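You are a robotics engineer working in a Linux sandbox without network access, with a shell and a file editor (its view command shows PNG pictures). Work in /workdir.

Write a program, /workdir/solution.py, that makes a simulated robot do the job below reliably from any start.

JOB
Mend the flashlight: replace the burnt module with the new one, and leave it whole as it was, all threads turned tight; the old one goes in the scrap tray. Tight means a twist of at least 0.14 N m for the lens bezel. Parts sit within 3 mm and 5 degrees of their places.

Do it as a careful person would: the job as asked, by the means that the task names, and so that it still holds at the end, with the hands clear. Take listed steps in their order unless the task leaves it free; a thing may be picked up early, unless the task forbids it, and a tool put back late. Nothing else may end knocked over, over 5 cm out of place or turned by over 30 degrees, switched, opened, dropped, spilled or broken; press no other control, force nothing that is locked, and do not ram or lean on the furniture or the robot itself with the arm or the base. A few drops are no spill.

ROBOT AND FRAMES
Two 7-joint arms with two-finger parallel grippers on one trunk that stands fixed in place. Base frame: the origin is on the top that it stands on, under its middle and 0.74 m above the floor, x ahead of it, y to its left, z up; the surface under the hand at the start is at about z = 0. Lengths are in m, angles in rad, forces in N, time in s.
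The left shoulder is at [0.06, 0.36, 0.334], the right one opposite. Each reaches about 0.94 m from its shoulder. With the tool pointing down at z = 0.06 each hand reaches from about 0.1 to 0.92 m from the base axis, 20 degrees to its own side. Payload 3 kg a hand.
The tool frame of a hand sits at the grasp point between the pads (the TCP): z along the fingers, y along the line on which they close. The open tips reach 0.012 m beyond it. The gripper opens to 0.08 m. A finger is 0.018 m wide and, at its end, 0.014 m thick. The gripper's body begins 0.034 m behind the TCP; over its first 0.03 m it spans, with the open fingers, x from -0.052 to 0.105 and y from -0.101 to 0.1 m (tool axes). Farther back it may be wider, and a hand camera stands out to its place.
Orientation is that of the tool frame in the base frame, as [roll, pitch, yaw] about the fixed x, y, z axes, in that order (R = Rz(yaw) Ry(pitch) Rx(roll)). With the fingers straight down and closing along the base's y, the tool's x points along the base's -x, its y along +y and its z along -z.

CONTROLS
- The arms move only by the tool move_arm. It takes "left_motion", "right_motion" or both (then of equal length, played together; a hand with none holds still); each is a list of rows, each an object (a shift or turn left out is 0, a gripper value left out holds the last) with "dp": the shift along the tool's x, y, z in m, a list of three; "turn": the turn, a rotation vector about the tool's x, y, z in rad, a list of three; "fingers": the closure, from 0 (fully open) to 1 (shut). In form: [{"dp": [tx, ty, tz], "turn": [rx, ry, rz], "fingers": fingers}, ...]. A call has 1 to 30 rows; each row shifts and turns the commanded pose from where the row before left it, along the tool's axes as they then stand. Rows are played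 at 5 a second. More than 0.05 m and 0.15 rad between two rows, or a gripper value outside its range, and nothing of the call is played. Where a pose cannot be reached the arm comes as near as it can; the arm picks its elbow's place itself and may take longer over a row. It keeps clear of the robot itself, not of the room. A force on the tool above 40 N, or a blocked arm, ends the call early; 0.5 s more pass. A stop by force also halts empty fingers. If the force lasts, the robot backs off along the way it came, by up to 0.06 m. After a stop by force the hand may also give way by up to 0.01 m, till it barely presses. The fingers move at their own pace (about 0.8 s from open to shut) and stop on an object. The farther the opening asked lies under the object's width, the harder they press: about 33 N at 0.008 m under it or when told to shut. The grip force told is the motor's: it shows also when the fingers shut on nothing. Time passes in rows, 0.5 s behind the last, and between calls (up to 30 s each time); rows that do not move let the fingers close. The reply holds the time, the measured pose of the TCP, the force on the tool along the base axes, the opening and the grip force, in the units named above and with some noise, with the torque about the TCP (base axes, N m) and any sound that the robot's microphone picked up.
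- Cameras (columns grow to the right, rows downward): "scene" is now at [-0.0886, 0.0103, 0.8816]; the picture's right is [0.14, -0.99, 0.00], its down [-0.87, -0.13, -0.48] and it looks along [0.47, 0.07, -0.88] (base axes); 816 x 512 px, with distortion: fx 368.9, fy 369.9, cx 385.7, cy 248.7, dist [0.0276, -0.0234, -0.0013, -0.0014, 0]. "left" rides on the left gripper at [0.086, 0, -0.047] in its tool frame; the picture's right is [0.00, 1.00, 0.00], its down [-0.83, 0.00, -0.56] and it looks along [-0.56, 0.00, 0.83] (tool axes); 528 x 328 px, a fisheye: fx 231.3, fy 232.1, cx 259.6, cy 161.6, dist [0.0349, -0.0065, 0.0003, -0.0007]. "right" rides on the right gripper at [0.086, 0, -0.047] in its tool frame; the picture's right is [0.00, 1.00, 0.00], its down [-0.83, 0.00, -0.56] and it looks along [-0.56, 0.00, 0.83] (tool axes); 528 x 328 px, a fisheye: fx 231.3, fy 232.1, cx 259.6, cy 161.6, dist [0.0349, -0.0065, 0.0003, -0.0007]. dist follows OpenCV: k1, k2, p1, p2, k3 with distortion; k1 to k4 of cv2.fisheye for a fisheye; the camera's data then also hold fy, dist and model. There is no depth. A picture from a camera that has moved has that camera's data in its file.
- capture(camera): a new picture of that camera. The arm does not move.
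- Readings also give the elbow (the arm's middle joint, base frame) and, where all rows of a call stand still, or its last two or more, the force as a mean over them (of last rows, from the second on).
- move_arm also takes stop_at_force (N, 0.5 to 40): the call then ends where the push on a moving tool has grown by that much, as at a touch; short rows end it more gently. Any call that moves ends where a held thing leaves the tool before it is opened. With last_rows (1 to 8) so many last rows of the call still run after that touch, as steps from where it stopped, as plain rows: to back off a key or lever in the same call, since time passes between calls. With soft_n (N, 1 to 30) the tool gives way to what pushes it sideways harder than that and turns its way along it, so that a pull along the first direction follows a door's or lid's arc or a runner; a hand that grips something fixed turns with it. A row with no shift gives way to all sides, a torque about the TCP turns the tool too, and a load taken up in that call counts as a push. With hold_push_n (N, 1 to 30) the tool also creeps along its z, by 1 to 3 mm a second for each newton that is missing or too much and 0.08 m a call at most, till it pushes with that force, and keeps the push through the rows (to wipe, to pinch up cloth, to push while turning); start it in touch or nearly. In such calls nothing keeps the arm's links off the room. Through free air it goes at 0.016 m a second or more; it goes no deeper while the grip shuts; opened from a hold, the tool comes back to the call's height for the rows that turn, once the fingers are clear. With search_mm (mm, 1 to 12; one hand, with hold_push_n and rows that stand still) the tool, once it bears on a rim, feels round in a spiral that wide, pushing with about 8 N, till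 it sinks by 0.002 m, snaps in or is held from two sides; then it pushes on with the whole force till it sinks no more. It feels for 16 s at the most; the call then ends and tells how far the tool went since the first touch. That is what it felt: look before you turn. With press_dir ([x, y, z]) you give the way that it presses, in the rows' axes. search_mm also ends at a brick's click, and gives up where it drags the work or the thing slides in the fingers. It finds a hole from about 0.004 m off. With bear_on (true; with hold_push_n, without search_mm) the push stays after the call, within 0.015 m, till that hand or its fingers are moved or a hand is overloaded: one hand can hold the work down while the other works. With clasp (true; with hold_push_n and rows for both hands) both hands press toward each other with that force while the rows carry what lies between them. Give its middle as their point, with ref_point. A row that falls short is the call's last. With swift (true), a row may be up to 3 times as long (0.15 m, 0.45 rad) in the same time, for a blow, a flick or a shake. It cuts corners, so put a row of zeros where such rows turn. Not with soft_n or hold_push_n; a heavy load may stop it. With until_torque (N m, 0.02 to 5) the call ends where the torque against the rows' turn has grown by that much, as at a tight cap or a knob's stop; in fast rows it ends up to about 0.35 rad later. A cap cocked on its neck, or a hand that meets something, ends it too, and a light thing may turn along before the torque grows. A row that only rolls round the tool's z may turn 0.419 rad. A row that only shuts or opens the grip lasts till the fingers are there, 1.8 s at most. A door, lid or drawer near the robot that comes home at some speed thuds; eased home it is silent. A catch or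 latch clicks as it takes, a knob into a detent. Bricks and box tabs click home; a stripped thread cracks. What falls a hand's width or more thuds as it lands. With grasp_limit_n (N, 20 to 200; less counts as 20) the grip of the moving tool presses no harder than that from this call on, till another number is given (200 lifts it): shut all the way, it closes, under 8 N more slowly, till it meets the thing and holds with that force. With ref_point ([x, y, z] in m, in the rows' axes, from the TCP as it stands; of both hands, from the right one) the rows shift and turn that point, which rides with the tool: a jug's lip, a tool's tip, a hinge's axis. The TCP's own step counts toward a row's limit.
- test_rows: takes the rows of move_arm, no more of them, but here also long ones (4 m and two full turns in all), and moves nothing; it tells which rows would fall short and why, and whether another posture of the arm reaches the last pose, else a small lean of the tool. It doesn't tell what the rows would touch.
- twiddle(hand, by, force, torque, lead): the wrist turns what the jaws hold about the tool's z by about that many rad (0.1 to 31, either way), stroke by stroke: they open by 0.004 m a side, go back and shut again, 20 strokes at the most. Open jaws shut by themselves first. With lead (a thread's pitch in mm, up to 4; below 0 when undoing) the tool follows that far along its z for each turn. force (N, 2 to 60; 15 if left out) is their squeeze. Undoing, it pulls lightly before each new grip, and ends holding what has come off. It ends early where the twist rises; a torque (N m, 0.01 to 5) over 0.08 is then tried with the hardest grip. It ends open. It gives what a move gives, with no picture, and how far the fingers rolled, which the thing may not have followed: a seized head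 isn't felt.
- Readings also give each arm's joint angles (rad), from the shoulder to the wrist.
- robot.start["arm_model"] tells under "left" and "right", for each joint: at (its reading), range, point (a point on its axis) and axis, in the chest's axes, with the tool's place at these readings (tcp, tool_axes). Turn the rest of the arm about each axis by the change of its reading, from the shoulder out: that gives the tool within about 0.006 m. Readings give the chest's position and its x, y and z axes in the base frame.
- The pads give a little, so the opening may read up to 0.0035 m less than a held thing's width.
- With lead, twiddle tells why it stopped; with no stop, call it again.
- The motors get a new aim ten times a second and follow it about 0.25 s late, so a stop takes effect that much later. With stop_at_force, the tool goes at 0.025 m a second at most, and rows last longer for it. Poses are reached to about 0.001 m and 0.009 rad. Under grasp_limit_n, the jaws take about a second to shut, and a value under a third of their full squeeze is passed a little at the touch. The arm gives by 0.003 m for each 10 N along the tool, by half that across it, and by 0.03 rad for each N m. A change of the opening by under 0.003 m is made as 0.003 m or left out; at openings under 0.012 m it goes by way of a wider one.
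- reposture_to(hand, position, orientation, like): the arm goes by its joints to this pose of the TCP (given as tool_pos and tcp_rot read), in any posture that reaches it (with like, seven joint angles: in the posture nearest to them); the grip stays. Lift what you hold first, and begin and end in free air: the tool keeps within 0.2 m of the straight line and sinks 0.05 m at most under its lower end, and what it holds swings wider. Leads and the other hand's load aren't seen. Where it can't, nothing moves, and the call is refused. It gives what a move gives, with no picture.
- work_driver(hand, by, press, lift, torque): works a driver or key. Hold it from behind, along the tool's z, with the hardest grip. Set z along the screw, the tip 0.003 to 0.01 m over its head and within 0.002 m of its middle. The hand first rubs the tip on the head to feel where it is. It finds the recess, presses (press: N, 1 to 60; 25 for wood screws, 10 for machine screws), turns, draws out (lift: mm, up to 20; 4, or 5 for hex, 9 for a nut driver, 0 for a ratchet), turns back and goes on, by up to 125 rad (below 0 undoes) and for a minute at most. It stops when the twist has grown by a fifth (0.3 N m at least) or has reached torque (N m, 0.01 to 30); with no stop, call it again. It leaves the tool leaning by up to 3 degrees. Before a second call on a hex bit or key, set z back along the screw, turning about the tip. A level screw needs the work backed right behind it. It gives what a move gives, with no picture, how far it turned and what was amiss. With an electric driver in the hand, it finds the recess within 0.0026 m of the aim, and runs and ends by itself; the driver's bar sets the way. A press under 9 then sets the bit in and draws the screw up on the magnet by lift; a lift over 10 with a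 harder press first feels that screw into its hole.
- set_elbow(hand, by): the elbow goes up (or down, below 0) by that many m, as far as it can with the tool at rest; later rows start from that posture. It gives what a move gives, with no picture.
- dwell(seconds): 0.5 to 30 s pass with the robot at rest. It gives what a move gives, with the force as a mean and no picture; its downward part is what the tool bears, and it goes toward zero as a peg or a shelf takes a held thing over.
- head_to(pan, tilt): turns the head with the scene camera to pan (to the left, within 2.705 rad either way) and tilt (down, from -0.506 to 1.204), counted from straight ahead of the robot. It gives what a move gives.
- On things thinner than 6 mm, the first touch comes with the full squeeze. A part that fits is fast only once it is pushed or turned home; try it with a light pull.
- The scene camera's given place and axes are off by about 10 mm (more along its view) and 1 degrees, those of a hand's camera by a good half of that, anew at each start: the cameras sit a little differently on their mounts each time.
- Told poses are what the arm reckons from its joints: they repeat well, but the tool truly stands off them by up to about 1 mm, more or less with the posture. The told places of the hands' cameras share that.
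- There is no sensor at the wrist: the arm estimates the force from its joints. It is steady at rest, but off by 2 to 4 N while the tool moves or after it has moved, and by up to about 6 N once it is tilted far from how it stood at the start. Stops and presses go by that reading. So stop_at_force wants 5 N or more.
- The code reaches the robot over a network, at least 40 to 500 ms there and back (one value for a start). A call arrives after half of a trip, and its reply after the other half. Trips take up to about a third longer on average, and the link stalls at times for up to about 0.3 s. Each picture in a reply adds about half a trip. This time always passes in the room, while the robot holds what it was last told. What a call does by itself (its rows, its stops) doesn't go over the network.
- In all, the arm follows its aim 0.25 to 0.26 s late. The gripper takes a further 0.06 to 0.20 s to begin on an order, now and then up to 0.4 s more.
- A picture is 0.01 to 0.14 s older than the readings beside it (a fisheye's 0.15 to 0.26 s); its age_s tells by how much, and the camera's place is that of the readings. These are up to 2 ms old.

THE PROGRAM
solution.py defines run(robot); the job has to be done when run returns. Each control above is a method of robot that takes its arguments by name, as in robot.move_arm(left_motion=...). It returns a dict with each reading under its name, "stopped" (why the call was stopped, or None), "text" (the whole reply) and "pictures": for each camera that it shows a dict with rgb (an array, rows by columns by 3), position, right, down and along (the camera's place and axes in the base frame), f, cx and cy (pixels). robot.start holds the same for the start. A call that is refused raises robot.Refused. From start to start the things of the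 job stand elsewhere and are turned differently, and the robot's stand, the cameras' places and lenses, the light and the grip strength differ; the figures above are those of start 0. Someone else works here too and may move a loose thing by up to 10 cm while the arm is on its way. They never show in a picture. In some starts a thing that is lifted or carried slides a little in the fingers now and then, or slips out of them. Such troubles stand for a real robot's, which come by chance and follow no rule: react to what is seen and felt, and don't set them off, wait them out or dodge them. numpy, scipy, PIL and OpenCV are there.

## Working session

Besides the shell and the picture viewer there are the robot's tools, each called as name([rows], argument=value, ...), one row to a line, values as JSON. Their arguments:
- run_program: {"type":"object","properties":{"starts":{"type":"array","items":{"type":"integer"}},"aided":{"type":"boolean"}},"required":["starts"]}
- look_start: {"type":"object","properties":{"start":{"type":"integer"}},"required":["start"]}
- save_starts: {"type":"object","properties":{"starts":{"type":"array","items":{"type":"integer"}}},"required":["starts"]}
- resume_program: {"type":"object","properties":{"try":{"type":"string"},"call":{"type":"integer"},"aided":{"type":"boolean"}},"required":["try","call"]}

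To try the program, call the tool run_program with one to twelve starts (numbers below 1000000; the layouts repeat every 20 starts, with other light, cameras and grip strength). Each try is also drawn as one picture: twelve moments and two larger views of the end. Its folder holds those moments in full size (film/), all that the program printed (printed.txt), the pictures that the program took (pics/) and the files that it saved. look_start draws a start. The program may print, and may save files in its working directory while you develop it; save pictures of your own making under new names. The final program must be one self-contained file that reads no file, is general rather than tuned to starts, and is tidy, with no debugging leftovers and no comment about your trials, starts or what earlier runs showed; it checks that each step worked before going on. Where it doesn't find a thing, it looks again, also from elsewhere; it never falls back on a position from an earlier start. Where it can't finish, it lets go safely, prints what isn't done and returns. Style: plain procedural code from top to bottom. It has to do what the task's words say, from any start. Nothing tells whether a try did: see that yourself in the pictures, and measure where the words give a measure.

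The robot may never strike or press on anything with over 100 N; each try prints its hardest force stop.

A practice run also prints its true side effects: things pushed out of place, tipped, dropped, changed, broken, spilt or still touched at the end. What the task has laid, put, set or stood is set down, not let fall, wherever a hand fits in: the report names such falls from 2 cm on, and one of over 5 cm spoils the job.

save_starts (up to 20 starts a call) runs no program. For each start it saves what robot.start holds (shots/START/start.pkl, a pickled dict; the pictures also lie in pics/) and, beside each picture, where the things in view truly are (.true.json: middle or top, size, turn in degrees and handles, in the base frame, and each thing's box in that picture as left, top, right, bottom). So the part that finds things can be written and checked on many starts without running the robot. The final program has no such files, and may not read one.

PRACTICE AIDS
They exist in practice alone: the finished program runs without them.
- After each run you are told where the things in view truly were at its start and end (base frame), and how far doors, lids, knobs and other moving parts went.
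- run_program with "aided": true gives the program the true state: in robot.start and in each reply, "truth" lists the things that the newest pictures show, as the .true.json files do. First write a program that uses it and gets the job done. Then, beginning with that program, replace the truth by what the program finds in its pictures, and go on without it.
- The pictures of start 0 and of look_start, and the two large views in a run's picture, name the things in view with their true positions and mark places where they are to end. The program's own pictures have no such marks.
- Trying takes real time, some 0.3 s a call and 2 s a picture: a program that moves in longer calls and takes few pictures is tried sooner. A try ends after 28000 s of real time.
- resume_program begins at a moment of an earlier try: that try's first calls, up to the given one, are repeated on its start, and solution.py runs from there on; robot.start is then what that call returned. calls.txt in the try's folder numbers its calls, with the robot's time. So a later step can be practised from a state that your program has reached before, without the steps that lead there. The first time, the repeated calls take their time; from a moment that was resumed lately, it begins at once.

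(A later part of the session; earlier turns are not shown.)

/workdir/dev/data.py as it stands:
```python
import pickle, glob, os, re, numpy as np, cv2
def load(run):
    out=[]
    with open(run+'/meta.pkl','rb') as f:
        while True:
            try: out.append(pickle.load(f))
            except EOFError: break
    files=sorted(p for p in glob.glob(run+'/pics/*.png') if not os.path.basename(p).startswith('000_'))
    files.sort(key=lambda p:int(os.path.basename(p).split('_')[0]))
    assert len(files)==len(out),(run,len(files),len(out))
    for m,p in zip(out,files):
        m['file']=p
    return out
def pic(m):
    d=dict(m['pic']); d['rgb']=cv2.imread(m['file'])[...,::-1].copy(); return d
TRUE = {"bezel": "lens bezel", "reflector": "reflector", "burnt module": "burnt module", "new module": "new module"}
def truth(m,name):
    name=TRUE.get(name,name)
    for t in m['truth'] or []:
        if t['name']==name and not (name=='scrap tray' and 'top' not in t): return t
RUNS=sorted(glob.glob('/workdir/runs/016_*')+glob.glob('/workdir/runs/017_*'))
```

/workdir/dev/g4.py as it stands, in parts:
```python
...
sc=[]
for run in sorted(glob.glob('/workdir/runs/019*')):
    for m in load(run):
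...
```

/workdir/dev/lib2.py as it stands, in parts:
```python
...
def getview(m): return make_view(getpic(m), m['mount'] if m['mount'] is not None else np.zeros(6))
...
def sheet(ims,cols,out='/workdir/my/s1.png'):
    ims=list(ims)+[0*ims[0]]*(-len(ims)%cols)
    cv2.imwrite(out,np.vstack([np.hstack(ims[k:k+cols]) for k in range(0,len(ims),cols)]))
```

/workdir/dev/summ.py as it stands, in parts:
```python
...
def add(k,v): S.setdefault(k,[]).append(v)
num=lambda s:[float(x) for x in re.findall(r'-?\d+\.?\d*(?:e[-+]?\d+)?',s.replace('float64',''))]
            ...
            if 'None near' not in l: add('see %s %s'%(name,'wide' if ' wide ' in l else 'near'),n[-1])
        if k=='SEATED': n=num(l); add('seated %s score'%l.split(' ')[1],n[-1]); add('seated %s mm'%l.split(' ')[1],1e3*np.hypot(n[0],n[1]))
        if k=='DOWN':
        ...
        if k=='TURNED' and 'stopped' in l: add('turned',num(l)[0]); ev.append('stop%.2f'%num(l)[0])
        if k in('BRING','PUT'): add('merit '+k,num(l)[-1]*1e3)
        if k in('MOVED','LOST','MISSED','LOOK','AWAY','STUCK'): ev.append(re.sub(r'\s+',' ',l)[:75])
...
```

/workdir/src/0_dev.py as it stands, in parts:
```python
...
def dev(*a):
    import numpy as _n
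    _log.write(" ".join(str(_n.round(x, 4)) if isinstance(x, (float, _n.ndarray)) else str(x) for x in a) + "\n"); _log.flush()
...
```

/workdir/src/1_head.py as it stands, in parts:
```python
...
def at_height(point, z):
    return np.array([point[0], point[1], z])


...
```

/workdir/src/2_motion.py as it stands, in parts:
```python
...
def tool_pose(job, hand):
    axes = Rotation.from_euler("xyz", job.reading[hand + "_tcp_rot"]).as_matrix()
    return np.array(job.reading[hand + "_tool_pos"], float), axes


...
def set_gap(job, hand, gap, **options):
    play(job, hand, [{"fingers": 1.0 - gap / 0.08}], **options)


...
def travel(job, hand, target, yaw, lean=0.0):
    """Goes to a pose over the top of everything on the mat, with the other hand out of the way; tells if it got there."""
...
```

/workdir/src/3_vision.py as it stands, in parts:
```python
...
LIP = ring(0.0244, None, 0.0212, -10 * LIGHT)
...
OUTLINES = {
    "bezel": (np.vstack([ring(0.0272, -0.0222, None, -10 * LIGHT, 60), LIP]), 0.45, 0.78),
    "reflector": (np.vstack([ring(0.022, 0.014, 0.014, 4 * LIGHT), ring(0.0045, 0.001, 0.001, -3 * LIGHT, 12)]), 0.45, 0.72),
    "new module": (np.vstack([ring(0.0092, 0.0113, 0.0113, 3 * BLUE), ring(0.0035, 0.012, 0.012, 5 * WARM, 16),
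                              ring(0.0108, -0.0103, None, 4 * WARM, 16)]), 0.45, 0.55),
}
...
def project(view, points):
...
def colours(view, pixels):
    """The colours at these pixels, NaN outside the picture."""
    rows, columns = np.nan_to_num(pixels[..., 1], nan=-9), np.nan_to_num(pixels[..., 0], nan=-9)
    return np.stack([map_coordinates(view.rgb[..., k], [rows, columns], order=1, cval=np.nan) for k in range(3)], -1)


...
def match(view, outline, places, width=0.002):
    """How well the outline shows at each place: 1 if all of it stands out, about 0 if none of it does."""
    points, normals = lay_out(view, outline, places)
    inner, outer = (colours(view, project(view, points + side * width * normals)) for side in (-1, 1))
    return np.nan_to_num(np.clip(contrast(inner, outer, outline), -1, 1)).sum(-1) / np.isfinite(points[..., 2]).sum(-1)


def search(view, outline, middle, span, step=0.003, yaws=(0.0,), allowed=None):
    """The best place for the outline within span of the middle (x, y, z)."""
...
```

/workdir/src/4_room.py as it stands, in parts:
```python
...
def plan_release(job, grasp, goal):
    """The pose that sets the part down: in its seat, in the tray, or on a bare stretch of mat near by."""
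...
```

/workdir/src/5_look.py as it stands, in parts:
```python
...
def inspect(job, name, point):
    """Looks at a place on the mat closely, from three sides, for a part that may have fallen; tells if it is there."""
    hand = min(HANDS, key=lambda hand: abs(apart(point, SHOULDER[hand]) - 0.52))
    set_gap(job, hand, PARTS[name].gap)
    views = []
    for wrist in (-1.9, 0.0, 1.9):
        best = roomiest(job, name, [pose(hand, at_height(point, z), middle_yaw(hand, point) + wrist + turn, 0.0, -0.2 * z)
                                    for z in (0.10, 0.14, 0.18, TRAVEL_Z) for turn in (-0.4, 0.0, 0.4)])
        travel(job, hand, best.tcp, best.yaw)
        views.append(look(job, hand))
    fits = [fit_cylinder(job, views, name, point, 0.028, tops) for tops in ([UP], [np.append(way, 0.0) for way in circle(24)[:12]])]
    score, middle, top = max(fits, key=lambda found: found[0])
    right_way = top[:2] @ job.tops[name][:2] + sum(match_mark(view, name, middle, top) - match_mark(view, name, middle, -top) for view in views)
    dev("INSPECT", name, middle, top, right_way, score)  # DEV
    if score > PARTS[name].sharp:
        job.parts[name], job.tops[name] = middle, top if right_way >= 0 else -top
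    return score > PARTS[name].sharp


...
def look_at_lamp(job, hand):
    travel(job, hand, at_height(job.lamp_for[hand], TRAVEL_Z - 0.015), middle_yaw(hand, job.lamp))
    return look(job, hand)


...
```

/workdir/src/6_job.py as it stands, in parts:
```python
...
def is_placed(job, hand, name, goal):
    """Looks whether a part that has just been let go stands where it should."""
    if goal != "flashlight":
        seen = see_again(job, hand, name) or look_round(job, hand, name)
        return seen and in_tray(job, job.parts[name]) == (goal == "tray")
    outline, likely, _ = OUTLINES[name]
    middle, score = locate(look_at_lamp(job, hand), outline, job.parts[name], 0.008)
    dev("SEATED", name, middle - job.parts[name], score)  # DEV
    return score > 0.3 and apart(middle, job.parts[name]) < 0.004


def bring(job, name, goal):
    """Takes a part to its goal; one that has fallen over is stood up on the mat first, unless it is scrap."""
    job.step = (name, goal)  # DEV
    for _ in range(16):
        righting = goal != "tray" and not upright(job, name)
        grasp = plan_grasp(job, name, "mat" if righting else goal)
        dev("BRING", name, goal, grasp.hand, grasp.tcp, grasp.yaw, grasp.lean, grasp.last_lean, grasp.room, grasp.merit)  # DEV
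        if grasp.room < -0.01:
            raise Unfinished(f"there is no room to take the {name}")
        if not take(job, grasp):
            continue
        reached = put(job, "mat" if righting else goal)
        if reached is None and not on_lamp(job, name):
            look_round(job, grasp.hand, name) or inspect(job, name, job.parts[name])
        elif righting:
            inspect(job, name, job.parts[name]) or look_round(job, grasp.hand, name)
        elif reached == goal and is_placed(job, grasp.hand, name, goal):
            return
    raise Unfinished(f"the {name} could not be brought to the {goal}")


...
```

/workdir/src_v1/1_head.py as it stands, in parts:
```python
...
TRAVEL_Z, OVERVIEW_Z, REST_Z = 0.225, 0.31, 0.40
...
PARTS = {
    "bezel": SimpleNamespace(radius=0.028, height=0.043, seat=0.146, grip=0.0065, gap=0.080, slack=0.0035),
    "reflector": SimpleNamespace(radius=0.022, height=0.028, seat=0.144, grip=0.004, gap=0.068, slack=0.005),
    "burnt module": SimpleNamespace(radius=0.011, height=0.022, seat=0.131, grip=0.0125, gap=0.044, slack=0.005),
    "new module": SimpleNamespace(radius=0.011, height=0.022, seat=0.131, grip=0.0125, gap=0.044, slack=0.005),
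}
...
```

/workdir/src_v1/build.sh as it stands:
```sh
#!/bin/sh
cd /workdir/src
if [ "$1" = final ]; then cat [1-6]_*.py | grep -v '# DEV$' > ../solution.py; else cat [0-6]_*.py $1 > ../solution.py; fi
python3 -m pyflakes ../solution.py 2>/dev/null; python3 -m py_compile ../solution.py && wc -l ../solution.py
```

```bash
cd /workdir/src && python3 - <<'E'
def sub(f,a,b):
    s=open(f).read(); assert s.count(a)==1,(f,a,s.count(a)); open(f,'w').write(s.replace(a,b))
def between(f,a,b,new):
    s=open(f).read(); i=s.index(a); j=s.index(b,i) if b else len(s); open(f,'w').write(s[:i]+new+s[j:])
between('6_job.py','    outline, likely, _ = OUTLINES[name]','def bring(','''    view, outline = look_at_lamp(job, hand), LIP if name == "bezel" else OUTLINES[name][0]
    score = match(view, outline, search(view, outline, job.parts[name], 0.003, 0.001))
    dev("SEATED", name, score)  # DEV
    return score > 0.5


''')
sub('5_look.py','name, point, 0.028, tops)','name, point, PARTS[name].radius + 0.014, tops)')
E
cat > x_slip.py <<'E'


_put = put
_rng = np.random.default_rng()
_ALL = [("bezel", "mat"), ("reflector", "mat"), ("burnt module", "tray"), ("new module", "flashlight"), ("reflector", "flashlight"), ("bezel", "flashlight")]
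DROPS = [_ALL[k] for k in _rng.choice(6, 2, replace=False, p=[.12, .12, .2, .32, .12, .12])]
def put(job, goal):
    if job.step in DROPS:
        DROPS.remove(job.step); hand = job.held.hand
        release = plan_release(job, job.held, goal)
        start = tool_pose(job, hand)[0]
        share = _rng.uniform(0.55, 1.0)
        share = share if goal != "flashlight" else 1 - share
        travel(job, hand, at_height(start + share * (release.tcp - start), TRAVEL_Z), job.held.yaw, job.held.lean)
        dev("FORCED", job.step, tool_pose(job, hand)[0])
        set_gap(job, hand, 0.08)
    return _put(job, goal)
E
./build.sh x_slip.py; cd ../dev; python3 - <<'E'
s=open('summ.py').read()
s=s.replace("""n=num(l); add('seated %s score'%l.split(' ')[1],n[-1]); add('seated %s mm'%l.split(' ')[1],1e3*np.hypot(n[0],n[1]))""","""n=num(l); add('seated %s score'%l.split(' ')[1],n[-1])""")
s=s.replace("add('merit '+k,num(l)[-1]*1e3)","add('merit '+k,num(l)[-1]*1e3); add('room '+k,num(l)[-2]*1e3)")
open('summ.py','w').write(s)
E
cat > story.sh <<'E'
#!/bin/sh
# story of the recoveries in these runs
for r in "$@"; do echo "== $r: $(tail -1 $r/printed.txt | cut -c1-110)"; grep -E '^(FORCED|LOST|MISSED|AWAY|STUCK|MOVED|LOOK|INSPECT|BRING)|NOTE' $r/log.txt | grep -v -E "NOTE \['heard: (thud|click)'\]" | sed -e 's/.*NOTE/NOTE/; s/out of reach, approached as far as the arm can//; s/  */ /g' | awk '/^BRING/{k=$2$3; if(k!=last){last=k;next}} {print}' | cut -c1-${W:-105} | uniq; done
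E
chmod +x story.sh
```

```text
1076 ../solution.py
```

run_program(starts=[1,8,11,13,24,25], aided=true)

```text
start 1: the program ran to its end; ended at 570 s after 295 calls; force stops 0; side effects: none; picture: runs/023_start1/film.png
truly, at the start (base frame, m): new module middle [0.27, -0.115, 0.013], turned -87.0 degrees; reflector middle [0.325, -0.03, 0.144], turned -90.0 degrees; lens bezel middle [0.325, -0.03, 0.142], turned -90.0 degrees; scrap tray top [0.285, 0.129, 0.006], turned -74.0 degrees; flashlight leaflet middle [0.544, -0.002, 0.135], turned -88.0 degrees; carton of reflectors middle [0.59, -0.435, 0.075], turned -94.0 degrees; flashlight middle [0.325, -0.03, 0.071], turned -90.0 degrees; brass thumb nut middle [0.44, 0.34, 0.009], turned -90.0 degrees; brass thumb nut middle [0.44, 0.415, 0.009], turned -90.0 degrees; short led strip middle [0.31, 0.312, 0.027], turned 180.0 degrees; short led strip middle [0.31, 0.343, 0.027], turned 180.0 degrees
truly, at the end (base frame, m): new module middle [0.27, -0.115, 0.013], turned -87.0 degrees; reflector middle [0.391, -0.151, 0.024], turned -85.0 degrees; lens bezel middle [0.379, -0.203, 0.023], turned -142.0 degrees; burnt module middle [0.325, -0.03, 0.131], turned -89.0 degrees; scrap tray top [0.285, 0.129, 0.006], turned -74.0 degrees; red work lamp middle [0.365, -0.67, 0.028], turned -90.0 degrees; pressure bar middle [0.365, 0.492, 0.009], turned 0.0 degrees; jig leaflet middle [0.634, 0.69, 0.135], turned -90.0 degrees; carton of reflectors middle [0.59, -0.435, 0.075], turned -94.0 degrees; short led strip middle [0.31, 0.436, 0.027], turned 180.0 degrees; short led strip middle [0.31, 0.405, 0.027], turned 180.0 degrees; yellow work lamp middle [0.365, -0.775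, 0.028], turned -90.0 degrees; brass thumb nut middle [0.44, 0.415, 0.009], turned -90.0 degrees; short led strip middle [0.31, 0.374, 0.027], turned 180.0 degrees; short led strip middle [0.31, 0.343, 0.027], turned 180.0 degrees
Stopped because the reflector could not be brought to the mat. Not done: lay the reflector aside, put the burnt module in the scrap tray, seat the new module, seat the reflector, set the bezel on, screw the bezel tight.

start 8: the program ran to its end; ended at 740 s after 345 calls; force stops 0; side effects: none; picture: runs/023_start8/film.png
truly, at the start (base frame, m): new module middle [0.326, -0.158, 0.013], turned 73.0 degrees; reflector middle [0.325, -0.03, 0.144], turned -90.0 degrees; lens bezel middle [0.325, -0.03, 0.142], turned -90.0 degrees; scrap tray top [0.321, 0.148, 0.006], turned -89.0 degrees; brass thumb nut middle [0.44, 0.34, 0.009], turned -90.0 degrees; carton of reflectors middle [0.59, -0.435, 0.075], turned -94.0 degrees; brass thumb nut middle [0.44, 0.415, 0.009], turned -90.0 degrees; flashlight leaflet middle [0.565, -0.046, 0.135], turned -91.0 degrees; short led strip middle [0.309, 0.312, 0.027], turned 180.0 degrees; short led strip middle [0.309, 0.343, 0.027], turned 180.0 degrees; short led strip middle [0.309, 0.374, 0.027], turned 180.0 degrees; short led strip middle [0.309, 0.405, 0.027], turned 180.0 degrees; scrap tray middle [0.321, 0.148, 0.016], turned -89.0 degrees; short led strip middle [0.309, 0.436, 0.027], turned 180.0 degrees; pressure bar middle [0.365, 0.492, 0.009], turned 0.0 degrees
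truly, at the end (base frame, m): new module middle [0.325, -0.03, 0.131], turned 21.0 degrees; reflector middle [0.325, -0.031, 0.144], turned -170.0 degrees; lens bezel middle [0.325, -0.03, 0.142], turned -123.0 degrees; burnt module middle [0.323, 0.146, 0.017], turned -53.0 degrees; scrap tray top [0.321, 0.148, 0.006], turned -89.0 degrees; red work lamp middle [0.365, -0.67, 0.028], turned -90.0 degrees; pressure bar middle [0.365, 0.492, 0.009], turned 0.0 degrees; jig leaflet middle [0.634, 0.69, 0.135], turned -90.0 degrees; carton of reflectors middle [0.59, -0.435, 0.075], turned -94.0 degrees; short led strip middle [0.309, 0.436, 0.027], turned 180.0 degrees; short led strip middle [0.309, 0.405, 0.027], turned 180.0 degrees; yellow work lamp middle [0.365, -0.775, 0.028], turned -90.0 degrees; brass thumb nut middle [0.44, 0.415, 0.009], turned -90.0 degrees; short led strip middle [0.309, 0.374, 0.027], turned 180.0 degrees
The flashlight is mended and the burnt module is in the scrap tray.

start 11: the program ran to its end; ended at 911 s after 457 calls; force stops 0; side effects: lamp module burnt was dropped, not set down; picture: runs/023_start11/film.png
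truly, at the start (base frame, m): new module middle [0.215, 0.044, 0.013], turned -135.0 degrees; reflector middle [0.275, 0.02, 0.144], turned -90.0 degrees; lens bezel middle [0.275, 0.02, 0.142], turned -90.0 degrees; burnt module middle [0.275, 0.02, 0.131], turned -90.0 degrees; scrap tray top [0.242, 0.193, 0.006], turned -85.0 degrees; flashlight leaflet middle [0.509, 0.004, 0.135], turned -86.0 degrees; brass thumb nut middle [0.39, 0.39, 0.009], turned -90.0 degrees; flashlight middle [0.275, 0.02, 0.071], turned -90.0 degrees; brass thumb nut middle [0.39, 0.465, 0.009], turned -90.0 degrees; short led strip middle [0.259, 0.362, 0.027], turned 180.0 degrees; carton of reflectors middle [0.54, -0.385, 0.075], turned -94.0 degrees; short led strip middle [0.259, 0.393, 0.027], turned 180.0 degrees; short led strip middle [0.259, 0.424, 0.027], turned 180.0 degrees; short led strip middle [0.259, 0.455, 0.027], turned 180.0 degrees
truly, at the end (base frame, m): new module middle [0.275, 0.02, 0.131], turned -113.0 degrees; reflector middle [0.275, 0.02, 0.144], turned -134.0 degrees; lens bezel middle [0.275, 0.02, 0.142], turned -150.0 degrees; burnt module middle [0.241, 0.194, 0.017], turned -179.0 degrees; scrap tray top [0.242, 0.193, 0.006], turned -85.0 degrees; red work lamp middle [0.315, -0.62, 0.028], turned -90.0 degrees; jig leaflet middle [0.584, 0.74, 0.135], turned -90.0 degrees; pressure bar middle [0.315, 0.542, 0.009], turned 0.0 degrees; carton of reflectors middle [0.54, -0.385, 0.075], turned -94.0 degrees; brass thumb nut middle [0.39, 0.465, 0.009], turned -90.0 degrees; yellow work lamp middle [0.315, -0.725, 0.028], turned -90.0 degrees; short led strip middle [0.259, 0.486, 0.027], turned 180.0 degrees; short led strip middle [0.259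, 0.455, 0.027], turned 180.0 degrees; short led strip middle [0.259, 0.424, 0.027], turned 180.0 degrees; brass thumb nut middle [0.39, 0.39, 0.009], turned -90.0 degrees; short led strip middle [0.259, 0.393, 0.027], turned 180.0 degrees
The flashlight is mended and the burnt module is in the scrap tray.

start 13: the program ran to its end; ended at 686 s after 375 calls; force stops 0; side effects: none; picture: runs/023_start13/film.png
truly, at the start (base frame, m): new module middle [0.25, -0.028, 0.013], turned 96.0 degrees; reflector middle [0.325, -0.03, 0.144], turned -90.0 degrees; lens bezel middle [0.325, -0.03, 0.142], turned -90.0 degrees; scrap tray top [0.294, 0.122, 0.006], turned -107.0 degrees; carton of reflectors middle [0.59, -0.435, 0.075], turned -94.0 degrees; brass thumb nut middle [0.44, 0.34, 0.009], turned -90.0 degrees; brass thumb nut middle [0.44, 0.415, 0.009], turned -90.0 degrees; flashlight leaflet middle [0.588, -0.017, 0.135], turned -93.0 degrees; short led strip middle [0.309, 0.312, 0.027], turned 180.0 degrees; short led strip middle [0.309, 0.343, 0.027], turned 180.0 degrees; short led strip middle [0.309, 0.374, 0.027], turned 180.0 degrees; short led strip middle [0.309, 0.405, 0.027], turned 180.0 degrees; short led strip middle [0.309, 0.436, 0.027], turned 180.0 degrees; pressure bar middle [0.365, 0.492, 0.009], turned 0.0 degrees
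truly, at the end (base frame, m): new module middle [0.325, -0.03, 0.131], turned -46.0 degrees; reflector middle [0.326, -0.03, 0.144], turned 108.0 degrees; lens bezel middle [0.325, -0.03, 0.142], turned -12.0 degrees; burnt module middle [0.292, 0.121, 0.017], turned -60.0 degrees; scrap tray top [0.294, 0.122, 0.006], turned -107.0 degrees; red work lamp middle [0.365, -0.67, 0.028], turned -90.0 degrees; pressure bar middle [0.365, 0.492, 0.009], turned 0.0 degrees; jig leaflet middle [0.634, 0.69, 0.135], turned -90.0 degrees; carton of reflectors middle [0.59, -0.435, 0.075], turned -94.0 degrees; short led strip middle [0.309, 0.436, 0.027], turned 180.0 degrees; short led strip middle [0.309, 0.405, 0.027], turned 180.0 degrees; yellow work lamp middle [0.365, -0.775, 0.028], turned -90.0 degrees; brass thumb nut middle [0.44, 0.415, 0.009], turned -90.0 degrees; short led strip middle [0.309, 0.374, 0.027], turned 180.0 degrees
The flashlight is mended and the burnt module is in the scrap tray.

start 24: the program ran to its end; ended at 568 s after 326 calls; force stops 0; side effects: none; picture: runs/023_start24/film.png
truly, at the start (base frame, m): new module middle [0.235, -0.133, 0.013], turned 133.0 degrees; reflector middle [0.325, -0.13, 0.144], turned -90.0 degrees; lens bezel middle [0.325, -0.13, 0.142], turned -90.0 degrees; burnt module middle [0.325, -0.13, 0.131], turned -90.0 degrees; scrap tray top [0.392, 0.035, 0.006], turned -102.0 degrees; flashlight leaflet middle [0.597, -0.146, 0.135], turned -97.0 degrees; flashlight middle [0.325, -0.13, 0.071], turned -90.0 degrees; scrap tray middle [0.392, 0.035, 0.016], turned -102.0 degrees; carton of reflectors middle [0.59, -0.535, 0.075], turned -94.0 degrees
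truly, at the end (base frame, m): new module middle [0.325, -0.13, 0.131], turned 22.0 degrees; reflector middle [0.325, -0.131, 0.144], turned 179.0 degrees; lens bezel middle [0.325, -0.13, 0.142], turned -123.0 degrees; burnt module middle [0.391, 0.034, 0.017], turned -49.0 degrees; scrap tray top [0.392, 0.035, 0.006], turned -102.0 degrees; carton of reflectors middle [0.59, -0.535, 0.075], turned -94.0 degrees; jig leaflet middle [0.634, 0.59, 0.135], turned -90.0 degrees; red work lamp middle [0.365, -0.77, 0.028], turned -90.0 degrees; pressure bar middle [0.365, 0.392, 0.009], turned 0.0 degrees
The flashlight is mended and the burnt module is in the scrap tray.

start 25: the program ran to its end; ended at 582 s after 313 calls; force stops 0; side effects: lamp module burnt was dropped, not set down; picture: runs/023_start25/film.png
truly, at the start (base frame, m): new module middle [0.435, -0.025, 0.013], turned -78.0 degrees; reflector middle [0.325, -0.03, 0.144], turned -90.0 degrees; lens bezel middle [0.325, -0.03, 0.142], turned -90.0 degrees; burnt module middle [0.325, -0.03, 0.131], turned -90.0 degrees; scrap tray top [0.294, 0.091, 0.006], turned -73.0 degrees; flashlight leaflet middle [0.616, -0.043, 0.135], turned -96.0 degrees; carton of reflectors middle [0.59, -0.435, 0.075], turned -94.0 degrees; flashlight middle [0.325, -0.03, 0.071], turned -90.0 degrees; brass thumb nut middle [0.44, 0.34, 0.009], turned -90.0 degrees
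truly, at the end (base frame, m): new module middle [0.325, -0.03, 0.131], turned -26.0 degrees; reflector middle [0.325, -0.03, 0.144], turned -92.0 degrees; lens bezel middle [0.325, -0.03, 0.142], turned -124.0 degrees; burnt module middle [0.296, 0.093, 0.017], turned -120.0 degrees; scrap tray top [0.294, 0.091, 0.006], turned -73.0 degrees; red work lamp middle [0.365, -0.67, 0.028], turned -90.0 degrees; pressure bar middle [0.365, 0.492, 0.009], turned 0.0 degrees; jig leaflet middle [0.634, 0.69, 0.135], turned -90.0 degrees; carton of reflectors middle [0.59, -0.435, 0.075], turned -94.0 degrees; short led strip middle [0.309, 0.436, 0.027], turned 180.0 degrees; short led strip middle [0.309, 0.405, 0.027], turned 180.0 degrees; yellow work lamp middle [0.365, -0.775, 0.028], turned -90.0 degrees; brass thumb nut middle [0.44, 0.415, 0.009], turned -90.0 degrees; short led strip middle [0.309, 0.374, 0.027], turned 180.0 degrees
The flashlight is mended and the burnt module is in the scrap tray.
```

```bash
cd /workdir && dev/story.sh runs/023_start1 | head -24;  dev/story.sh runs/023_start8 runs/023_start11 runs/023_start13 runs/023_start24 runs/023_start25
```

```text
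== runs/023_start1: Stopped because the reflector could not be brought to the mat. Not done: lay the reflector aside, put the burn
FORCED ('bezel', 'mat') [ 0.3519 -0.1692 0.2241]
LOST bezel [ 0.3521 -0.1689 0.2242]
LOOK ROUND bezel
INSPECT bezel [ 0.3523 -0.168 0.0235] [0. 0. 1.] 0.3788 0.5983889
BRING bezel mat left [ 0.3523 -0.168 0.0312] 4.1888 0.15 0.15 0.0378 0.0268
MOVED bezel [ 0.3523 -0.168 0.0235] [ 0.3567 -0.1671 0.0235]
BRING bezel mat left [ 0.3567 -0.1671 0.0312] 4.3633 0.15 0.15 0.0317 0.0269
FORCED ('reflector', 'mat') [ 0.2909 -0.1271 0.2251]
LOST reflector [ 0.2911 -0.1269 0.2251]
LOOK ROUND reflector
INSPECT reflector [ 0.3933 -0.209 0.024 ] [0.9992 0.04 0. ] -0.0974 0.30872262
INSPECT reflector [ 0.3683 -0.149 0.024 ] [1. 0. 0.] 0.1353 0.5746556
BRING reflector mat right [ 0.3683 -0.149 0.032 ] 1.5708 0.0 0.0 0.018 0.0145
MISSED reflector [ 0.3675 -0.1479 0.0316] 0.0227
BRING reflector mat right [ 0.3673 -0.148 0.032 ] 1.4908 0.0 0.0 0.0179 0.0145
MOVED reflector [ 0.3673 -0.148 0.024 ] [ 0.3753 -0.151 0.024 ]
BRING reflector mat right [ 0.3753 -0.151 0.032 ] 1.6508 0.0 0.0 0.0056 0.0022
MISSED reflector [ 0.3761 -0.1527 0.0322] 0.0224
BRING reflector mat right [ 0.3763 -0.152 0.032 ] 1.6508 0.0 0.0 0.0016 -0.0018
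MOVED reflector [ 0.3763 -0.152 0.024 ] [ 0.3843 -0.152 0.024 ]
BRING reflector mat left [ 0.3843 -0.152 0.032 ] 4.7924 0.0 0.0 -0.0062 -0.0374
MISSED reflector [ 0.3851 -0.1508 0.0317] 0.0216
BRING reflector mat left [ 0.3853 -0.151 0.032 ] 4.7924 0.0 0.0 -0.0037 -0.0226
== runs/023_start8: The flashlight is mended and the burnt module is in the scrap tray.
FORCED ('burnt module', 'tray') [0.3227 0.0705 0.2242]
LOST burnt module [0.3207 0.1472 0.1497]
LOOK ROUND burnt module
INSPECT burnt module [0.3225 0.0728 0.013 ] [0. 0. 1.] 0.3032 0.6883634
BRING burnt module tray left [0.3225 0.0728 0.0255] 4.7124 0.0 0.0 0.0131 0.0105
LOOK ROUND burnt module
INSPECT burnt module [0.3225 0.0718 0.013 ] [0. 0. 1.] 0.2376 0.6788203
BRING burnt module tray left [0.3225 0.0718 0.0255] 4.7124 0.0 0.0 0.0161 0.0136
FORCED ('reflector', 'flashlight') [ 0.2905 -0.1427 0.2253]
LOST reflector [ 0.2907 -0.1428 0.2251]
LOOK ROUND reflector
INSPECT reflector [ 0.2905 -0.1432 0.016 ] [0. 0. 1.] 0.2594 0.8008878
BRING reflector flashlight left [ 0.2905 -0.1432 0.0221] 5.236 0.3 0.3 0.0267 0.0198
== runs/023_start11: The flashlight is mended and the burnt module is in the scrap tray.
FORCED ('burnt module', 'tray') [0.2499 0.1551 0.2243]
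LOST burnt module [0.2415 0.1944 0.1495]
LOOK ROUND burnt module
INSPECT burnt module [0.25 0.1564 0.017 ] [0. 0. 1.] 0.4015 0.85621625
BRING burnt module tray right [0.25 0.1564 0.0307] 1.7453 0.15 0.15 0.0091 0.0059
FORCED ('new module', 'flashlight') [0.2342 0.0371 0.2254]
LOST new module [0.2341 0.0369 0.2255]
LOOK ROUND new module
INSPECT new module [0.227 0.0224 0.013 ] [-0.8335 0.5525 0. ] -0.0327 0.3171517
INSPECT new module [ 0.248 -0.0816 0.013 ] [-0.1016 0.9948 0. ] 0.2031 0.7506978
BRING new module flashlight right [ 0.248 -0.0816 0.021 ] 1.6726 0.0 0.0 0.0139 0.004
INSPECT new module [0.1254 0.0111 0.013 ] [-0.6001 0.7999 0. ] 1.0208 0.6151441
BRING new module flashlight left [0.1244 0.0104 0.0209] 3.7852 0.15 0.15 0.0349 0.0232
INSPECT new module [ 0.1971 -0.0874 0.013 ] [0.9948 0.1016 0. ] -1.0622 0.78595823
BRING new module flashlight left [ 0.1937 -0.0877 0.0202] 0.1018 -0.44 0.66 0.0094 0.0484
NOTE ["left hand : row 1 (row 1: the arm would meet the robot's body; short by 0.007 m and 0.0 rad)"]
INSPECT new module [0.1598 0.0667 0.013 ] [0. 0. 1.] 0.3688 0.82949924
BRING new module flashlight right [0.1598 0.0667 0.0255] 0.3491 0.0 0.0 0.0299 0.028
== runs/023_start13: The flashlight is mended and the burnt module is in the scrap tray.
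FORCED ('reflector', 'flashlight') [0.3974 0.0518 0.2244]
LOST reflector [0.3972 0.0516 0.2242]
LOOK ROUND reflector
INSPECT reflector [0.3969 0.0504 0.016 ] [0. 0. 1.] 0.2951 0.74612516
BRING reflector flashlight right [0.3969 0.0504 0.0221] 0.0 0.3 0.3 0.033 0.0223
FORCED ('bezel', 'flashlight') [ 0.3471 -0.1211 0.2245]
LOST bezel [ 0.3469 -0.1211 0.2248]
LOOK ROUND bezel
INSPECT bezel [ 0.3469 -0.1206 0.0235] [0. 0. 1.] 0.225 0.505403
BRING bezel flashlight left [ 0.3469 -0.1206 0.0321] 2.2689 -0.3 -0.3 0.0268 0.0186
== runs/023_start24: The flashlight is mended and the burnt module is in the scrap tray.
FORCED ('reflector', 'mat') [0.2557 0.069 0.224 ]
LOST reflector [0.2558 0.0688 0.224 ]
LOOK ROUND reflector
INSPECT reflector [0.2557 0.0688 0.016 ] [0. 0. 1.] 0.3053 0.7498977
BRING reflector mat right [0.2557 0.0688 0.02 ] 2.4435 0.0 0.0 0.032 0.0295
FORCED ('reflector', 'flashlight') [0.2703 0.0235 0.2253]
LOST reflector [0.2703 0.0237 0.2251]
LOOK ROUND reflector
INSPECT reflector [0.2707 0.0228 0.016 ] [0. 0. 1.] 0.275 0.7843278
BRING reflector flashlight left [0.2707 0.0228 0.02 ] 5.9341 0.0 0.0 0.0346 0.0264
== runs/023_start25: The flashlight is mended and the burnt module is in the scrap tray.
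FORCED ('burnt module', 'tray') [0.2948 0.0879 0.2243]
LOST burnt module [0.2941 0.091 0.1495]
LOOK ROUND burnt module
INSPECT burnt module [0.2851 0.0786 0.017 ] [-0.866 0.5 0. ] 0.1899 0.66036326
BRING burnt module tray right [0.2851 0.0786 0.025 ] 7.3304 0.0 0.0 0.009 0.0082
FORCED ('new module', 'flashlight') [ 0.4312 -0.0236 0.2244]
LOST new module [ 0.4312 -0.0235 0.2243]
LOOK ROUND new module
INSPECT new module [ 0.4311 -0.0244 0.013 ] [0. 0. 1.] 0.3386 0.97362345
BRING new module flashlight left [ 0.4311 -0.0244 0.0255] 3.6652 0.0 0.0 0.0241 0.0231
```

```bash
cd /workdir && sed -n '/^BRING burnt module tray right/,/^BRING new/p' runs/023_start25/log.txt | tail -22 | grep -v pic | sed -e 's/ Mz.* w / w /' | cut -c1-135; sed -n '/^FORCED (.new/,/^SEATED/p' runs/023_start11/log.txt | grep -E -B1 '^(PUT|BRING)|NOTE' | grep -v -E '^(--|INSPECT|  pic)' | sed -e 's/ Mz.* w / w /' | cut -c1-150
```

```text
   mv r 300.1 [0.2852, 0.0781, 0.0898] F [0.6, -0.1, 0.8] w 0.0439 q [0.2, 0.4, 0.8, 2.4, -0.7, 0.5, 0.5]  
CYLINDER burnt module 1 [0.2851 0.0776 0.017 ] [-0.8853  0.465   0.    ] 0.7584289
   mv r 301.5 [0.285, 0.0774, 0.0644] F [0.8, -1.5, 0.8] w 0.0439 q [0.3, 0.5, 0.7, 2.4, -0.7, 0.5, 0.6]  
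   mv r 304.2 [0.285, 0.0775, 0.0257] F [1.0, 0.2, 1.1] w 0.0439 q [0.4, 0.6, 0.6, 2.3, -0.8, 0.4, 0.6]  
   mv r 305.1 [0.285, 0.0777, 0.0246] F [0.7, 0.2, 1.1] w 0.0439 q [0.4, 0.6, 0.6, 2.3, -0.8, 0.4, 0.6]  
   mv r 306.9 [0.285, 0.0777, 0.0247] F [0.6, 0.3, 1.3] w 0.0215 q [0.4, 0.6, 0.6, 2.3, -0.8, 0.4, 0.6]  
PUT burnt module tray [0.2939 0.09   0.025 ] [1.0472 0.    ] 0.024 0.0231
   mv r 309.9 [0.2844, 0.0789, 0.226] F [1.4, -0.7, 0.8] w 0.0215 q [-0.2, -0.0, 1.2, 2.4, 0.1, 0.8, 0.0]  
   mv r 310.8 [0.2942, 0.0895, 0.2251] F [0.9, -0.6, -0.5] w 0.0215 q [-0.2, 0.1, 1.2, 2.3, -0.1, 0.8, 0.1]  
   mv r 312.7 [0.2948, 0.0896, 0.1449] F [-0.1, -0.3, 2.3] w 0.0215 q [0.1, 0.4, 1.0, 2.4, -0.5, 0.6, 0.4]  
TRAY [0.2944 0.0913 0.     1.8614] 0.9929
   mv r 314.9 [0.2933, 0.0899, 0.0699] F [1.1, -0.5, 1.2] w 0.0215 q [0.3, 0.5, 0.7, 2.3, -0.7, 0.5, 0.6]  
   mv r 316.6 [0.2941, 0.0904, 0.055] F [0.1, -0.2, 0.1] w 0.0215 q [0.3, 0.6, 0.7, 2.3, -0.8, 0.5, 0.6]  
   mv r 320.1 [0.2943, 0.0907, 0.0248] F [0.9, 0.0, 0.1] w 0.0215 q [0.4, 0.6, 0.6, 2.3, -0.8, 0.5, 0.6] STOP stopped in row 14 (right 
DOWN burnt module [0. 0.] -0.0002
   mv r 321.4 [0.2943, 0.0907, 0.0247] F [0.9, 0.1, 0.5] w 0.0442 q [0.4, 0.6, 0.6, 2.3, -0.8, 0.5, 0.6]  
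   mv r 323.3 [0.2934, 0.0893, 0.0903] F [-0.9, -0.5, 0.1] w 0.0442 q [0.2, 0.5, 0.8, 2.3, -0.7, 0.6, 0.5]  
CYLINDER burnt module 1 [0.2953 0.0927 0.017 ] [-0.8667  0.4988  0.    ] 0.8577709
BRING new module flashlight right [ 0.4345 -0.0253  0.0255] 3.6652 0.0 0.0 0.0235 0.0213
FORCED ('new module', 'flashlight') [0.2342 0.0371 0.2254]
   mv r 377.6 [0.2341, 0.0369, 0.2255] F [-1.3, -0.7, -2.3] w 0.08 q [0.2, -0.4, 1.1, 2.6, -0.1, 0.6, 1.5]  NOTE ['heard: thud']
PUT new module flashlight [0.275  0.0204 0.1462] [ 2.618 -0.44 ] 0.0045 -0.0051
BRING new module flashlight right [ 0.248  -0.0816  0.021 ] 1.6726 0.0 0.0 0.0139 0.004
   mv r 476.0 [0.2478, -0.0808, 0.0208] F [1.1, 0.2, 1.5] w 0.0206 q [0.4, 0.3, 0.3, 2.8, -1.1, 0.1, 0.1]  
PUT new module mat [0.125  0.0104 0.021 ] [2.2689 0.    ] 0.0301 0.0176
BRING new module flashlight left [0.1244 0.0104 0.0209] 3.7852 0.15 0.15 0.0349 0.0232
   mv l 553.9 [0.1265, 0.0118, 0.0212] F [-0.2, -0.3, 0.2] w 0.0212 q [2.0, 0.3, -0.4, 2.8, 0.2, 0.1, -1.1]  
PUT new module mat [ 0.1952 -0.0808  0.0209] [4.8869 0.15  ] 0.025 0.0184
BRING new module flashlight left [ 0.1937 -0.0877  0.0202] 0.1018 -0.44 0.66 0.0094 0.0484
   mv l 614.6 [0.195, -0.0879, 0.0204] F [-1.0, 0.4, 2.4] w 0.0208 q [2.1, 0.6, -0.7, 2.5, -0.3, 0.2, 1.9]  
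PUT new module mat [0.1212 0.0072 0.0231] [3.8397 0.66  ] 0.0226 -0.0002
   mv l 628.0 [0.1218, 0.0059, 0.2248] F [-1.8, -0.5, 0.8] w 0.0208 q [2.9, -0.4, -1.2, 2.5, -0.7, 1.5, -0.3]  
   mv l 628.9 [0.1217, 0.0058, 0.2248] F [-1.8, -0.4, 0.9] w 0.0208 q [2.9, -0.4, -1.2, 2.5, -0.7, 1.5, -0.3]  NOTE ["left hand out of reach, approach
PUT new module mat [0.1612 0.0672 0.0231] [3.8397 0.66  ] 0.0226 -0.0054
BRING new module flashlight right [0.1598 0.0667 0.0255] 0.3491 0.0 0.0 0.0299 0.028
   mv r 700.9 [0.1606, 0.0673, 0.0251] F [1.3, -0.1, 0.0] w 0.0208 q [-1.0, -0.5, 2.5, 2.5, 1.0, 0.4, 0.3]  
PUT new module flashlight [0.275  0.0204 0.1435] [1.9199 0.    ] 0.0045 0.0043
```

```bash
cd /workdir/dev && cat > f6.py <<'E'
from lib2 import *
ims=[]
for run in sorted(glob.glob('/workdir/runs/023*')+glob.glob('/workdir/runs/019*'))[6:]:
    M=load(run); m=M[1]; v=getview(m); lamp=M[-1]['lamp']
    s=np.arange(0.305,-0.305,-0.0025); g=np.stack(np.meshgrid(lamp[0]+s,lamp[1]+s,0.002,indexing='ij'),-1)[:,:,0]
    im=(255*(np.nan_to_num(colours(v,project(v,g))[...,::-1])/255)**.6).astype(np.uint8)
    b=np.load(run+'/bare.npy').T[::-1,::-1].astype(np.uint8); b=cv2.resize(b,im.shape[:2],interpolation=cv2.INTER_NEAREST)
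    e=cv2.morphologyEx(b,cv2.MORPH_GRADIENT,np.ones((2,2)))>0; im[e]=(0,255,0)
    cv2.putText(im,run[-7:],(2,12),0,0.4,(0,255,255)); ims.append(im)
sheet(ims,4)
E
python3 f6.py
```

```text
(no output)
```

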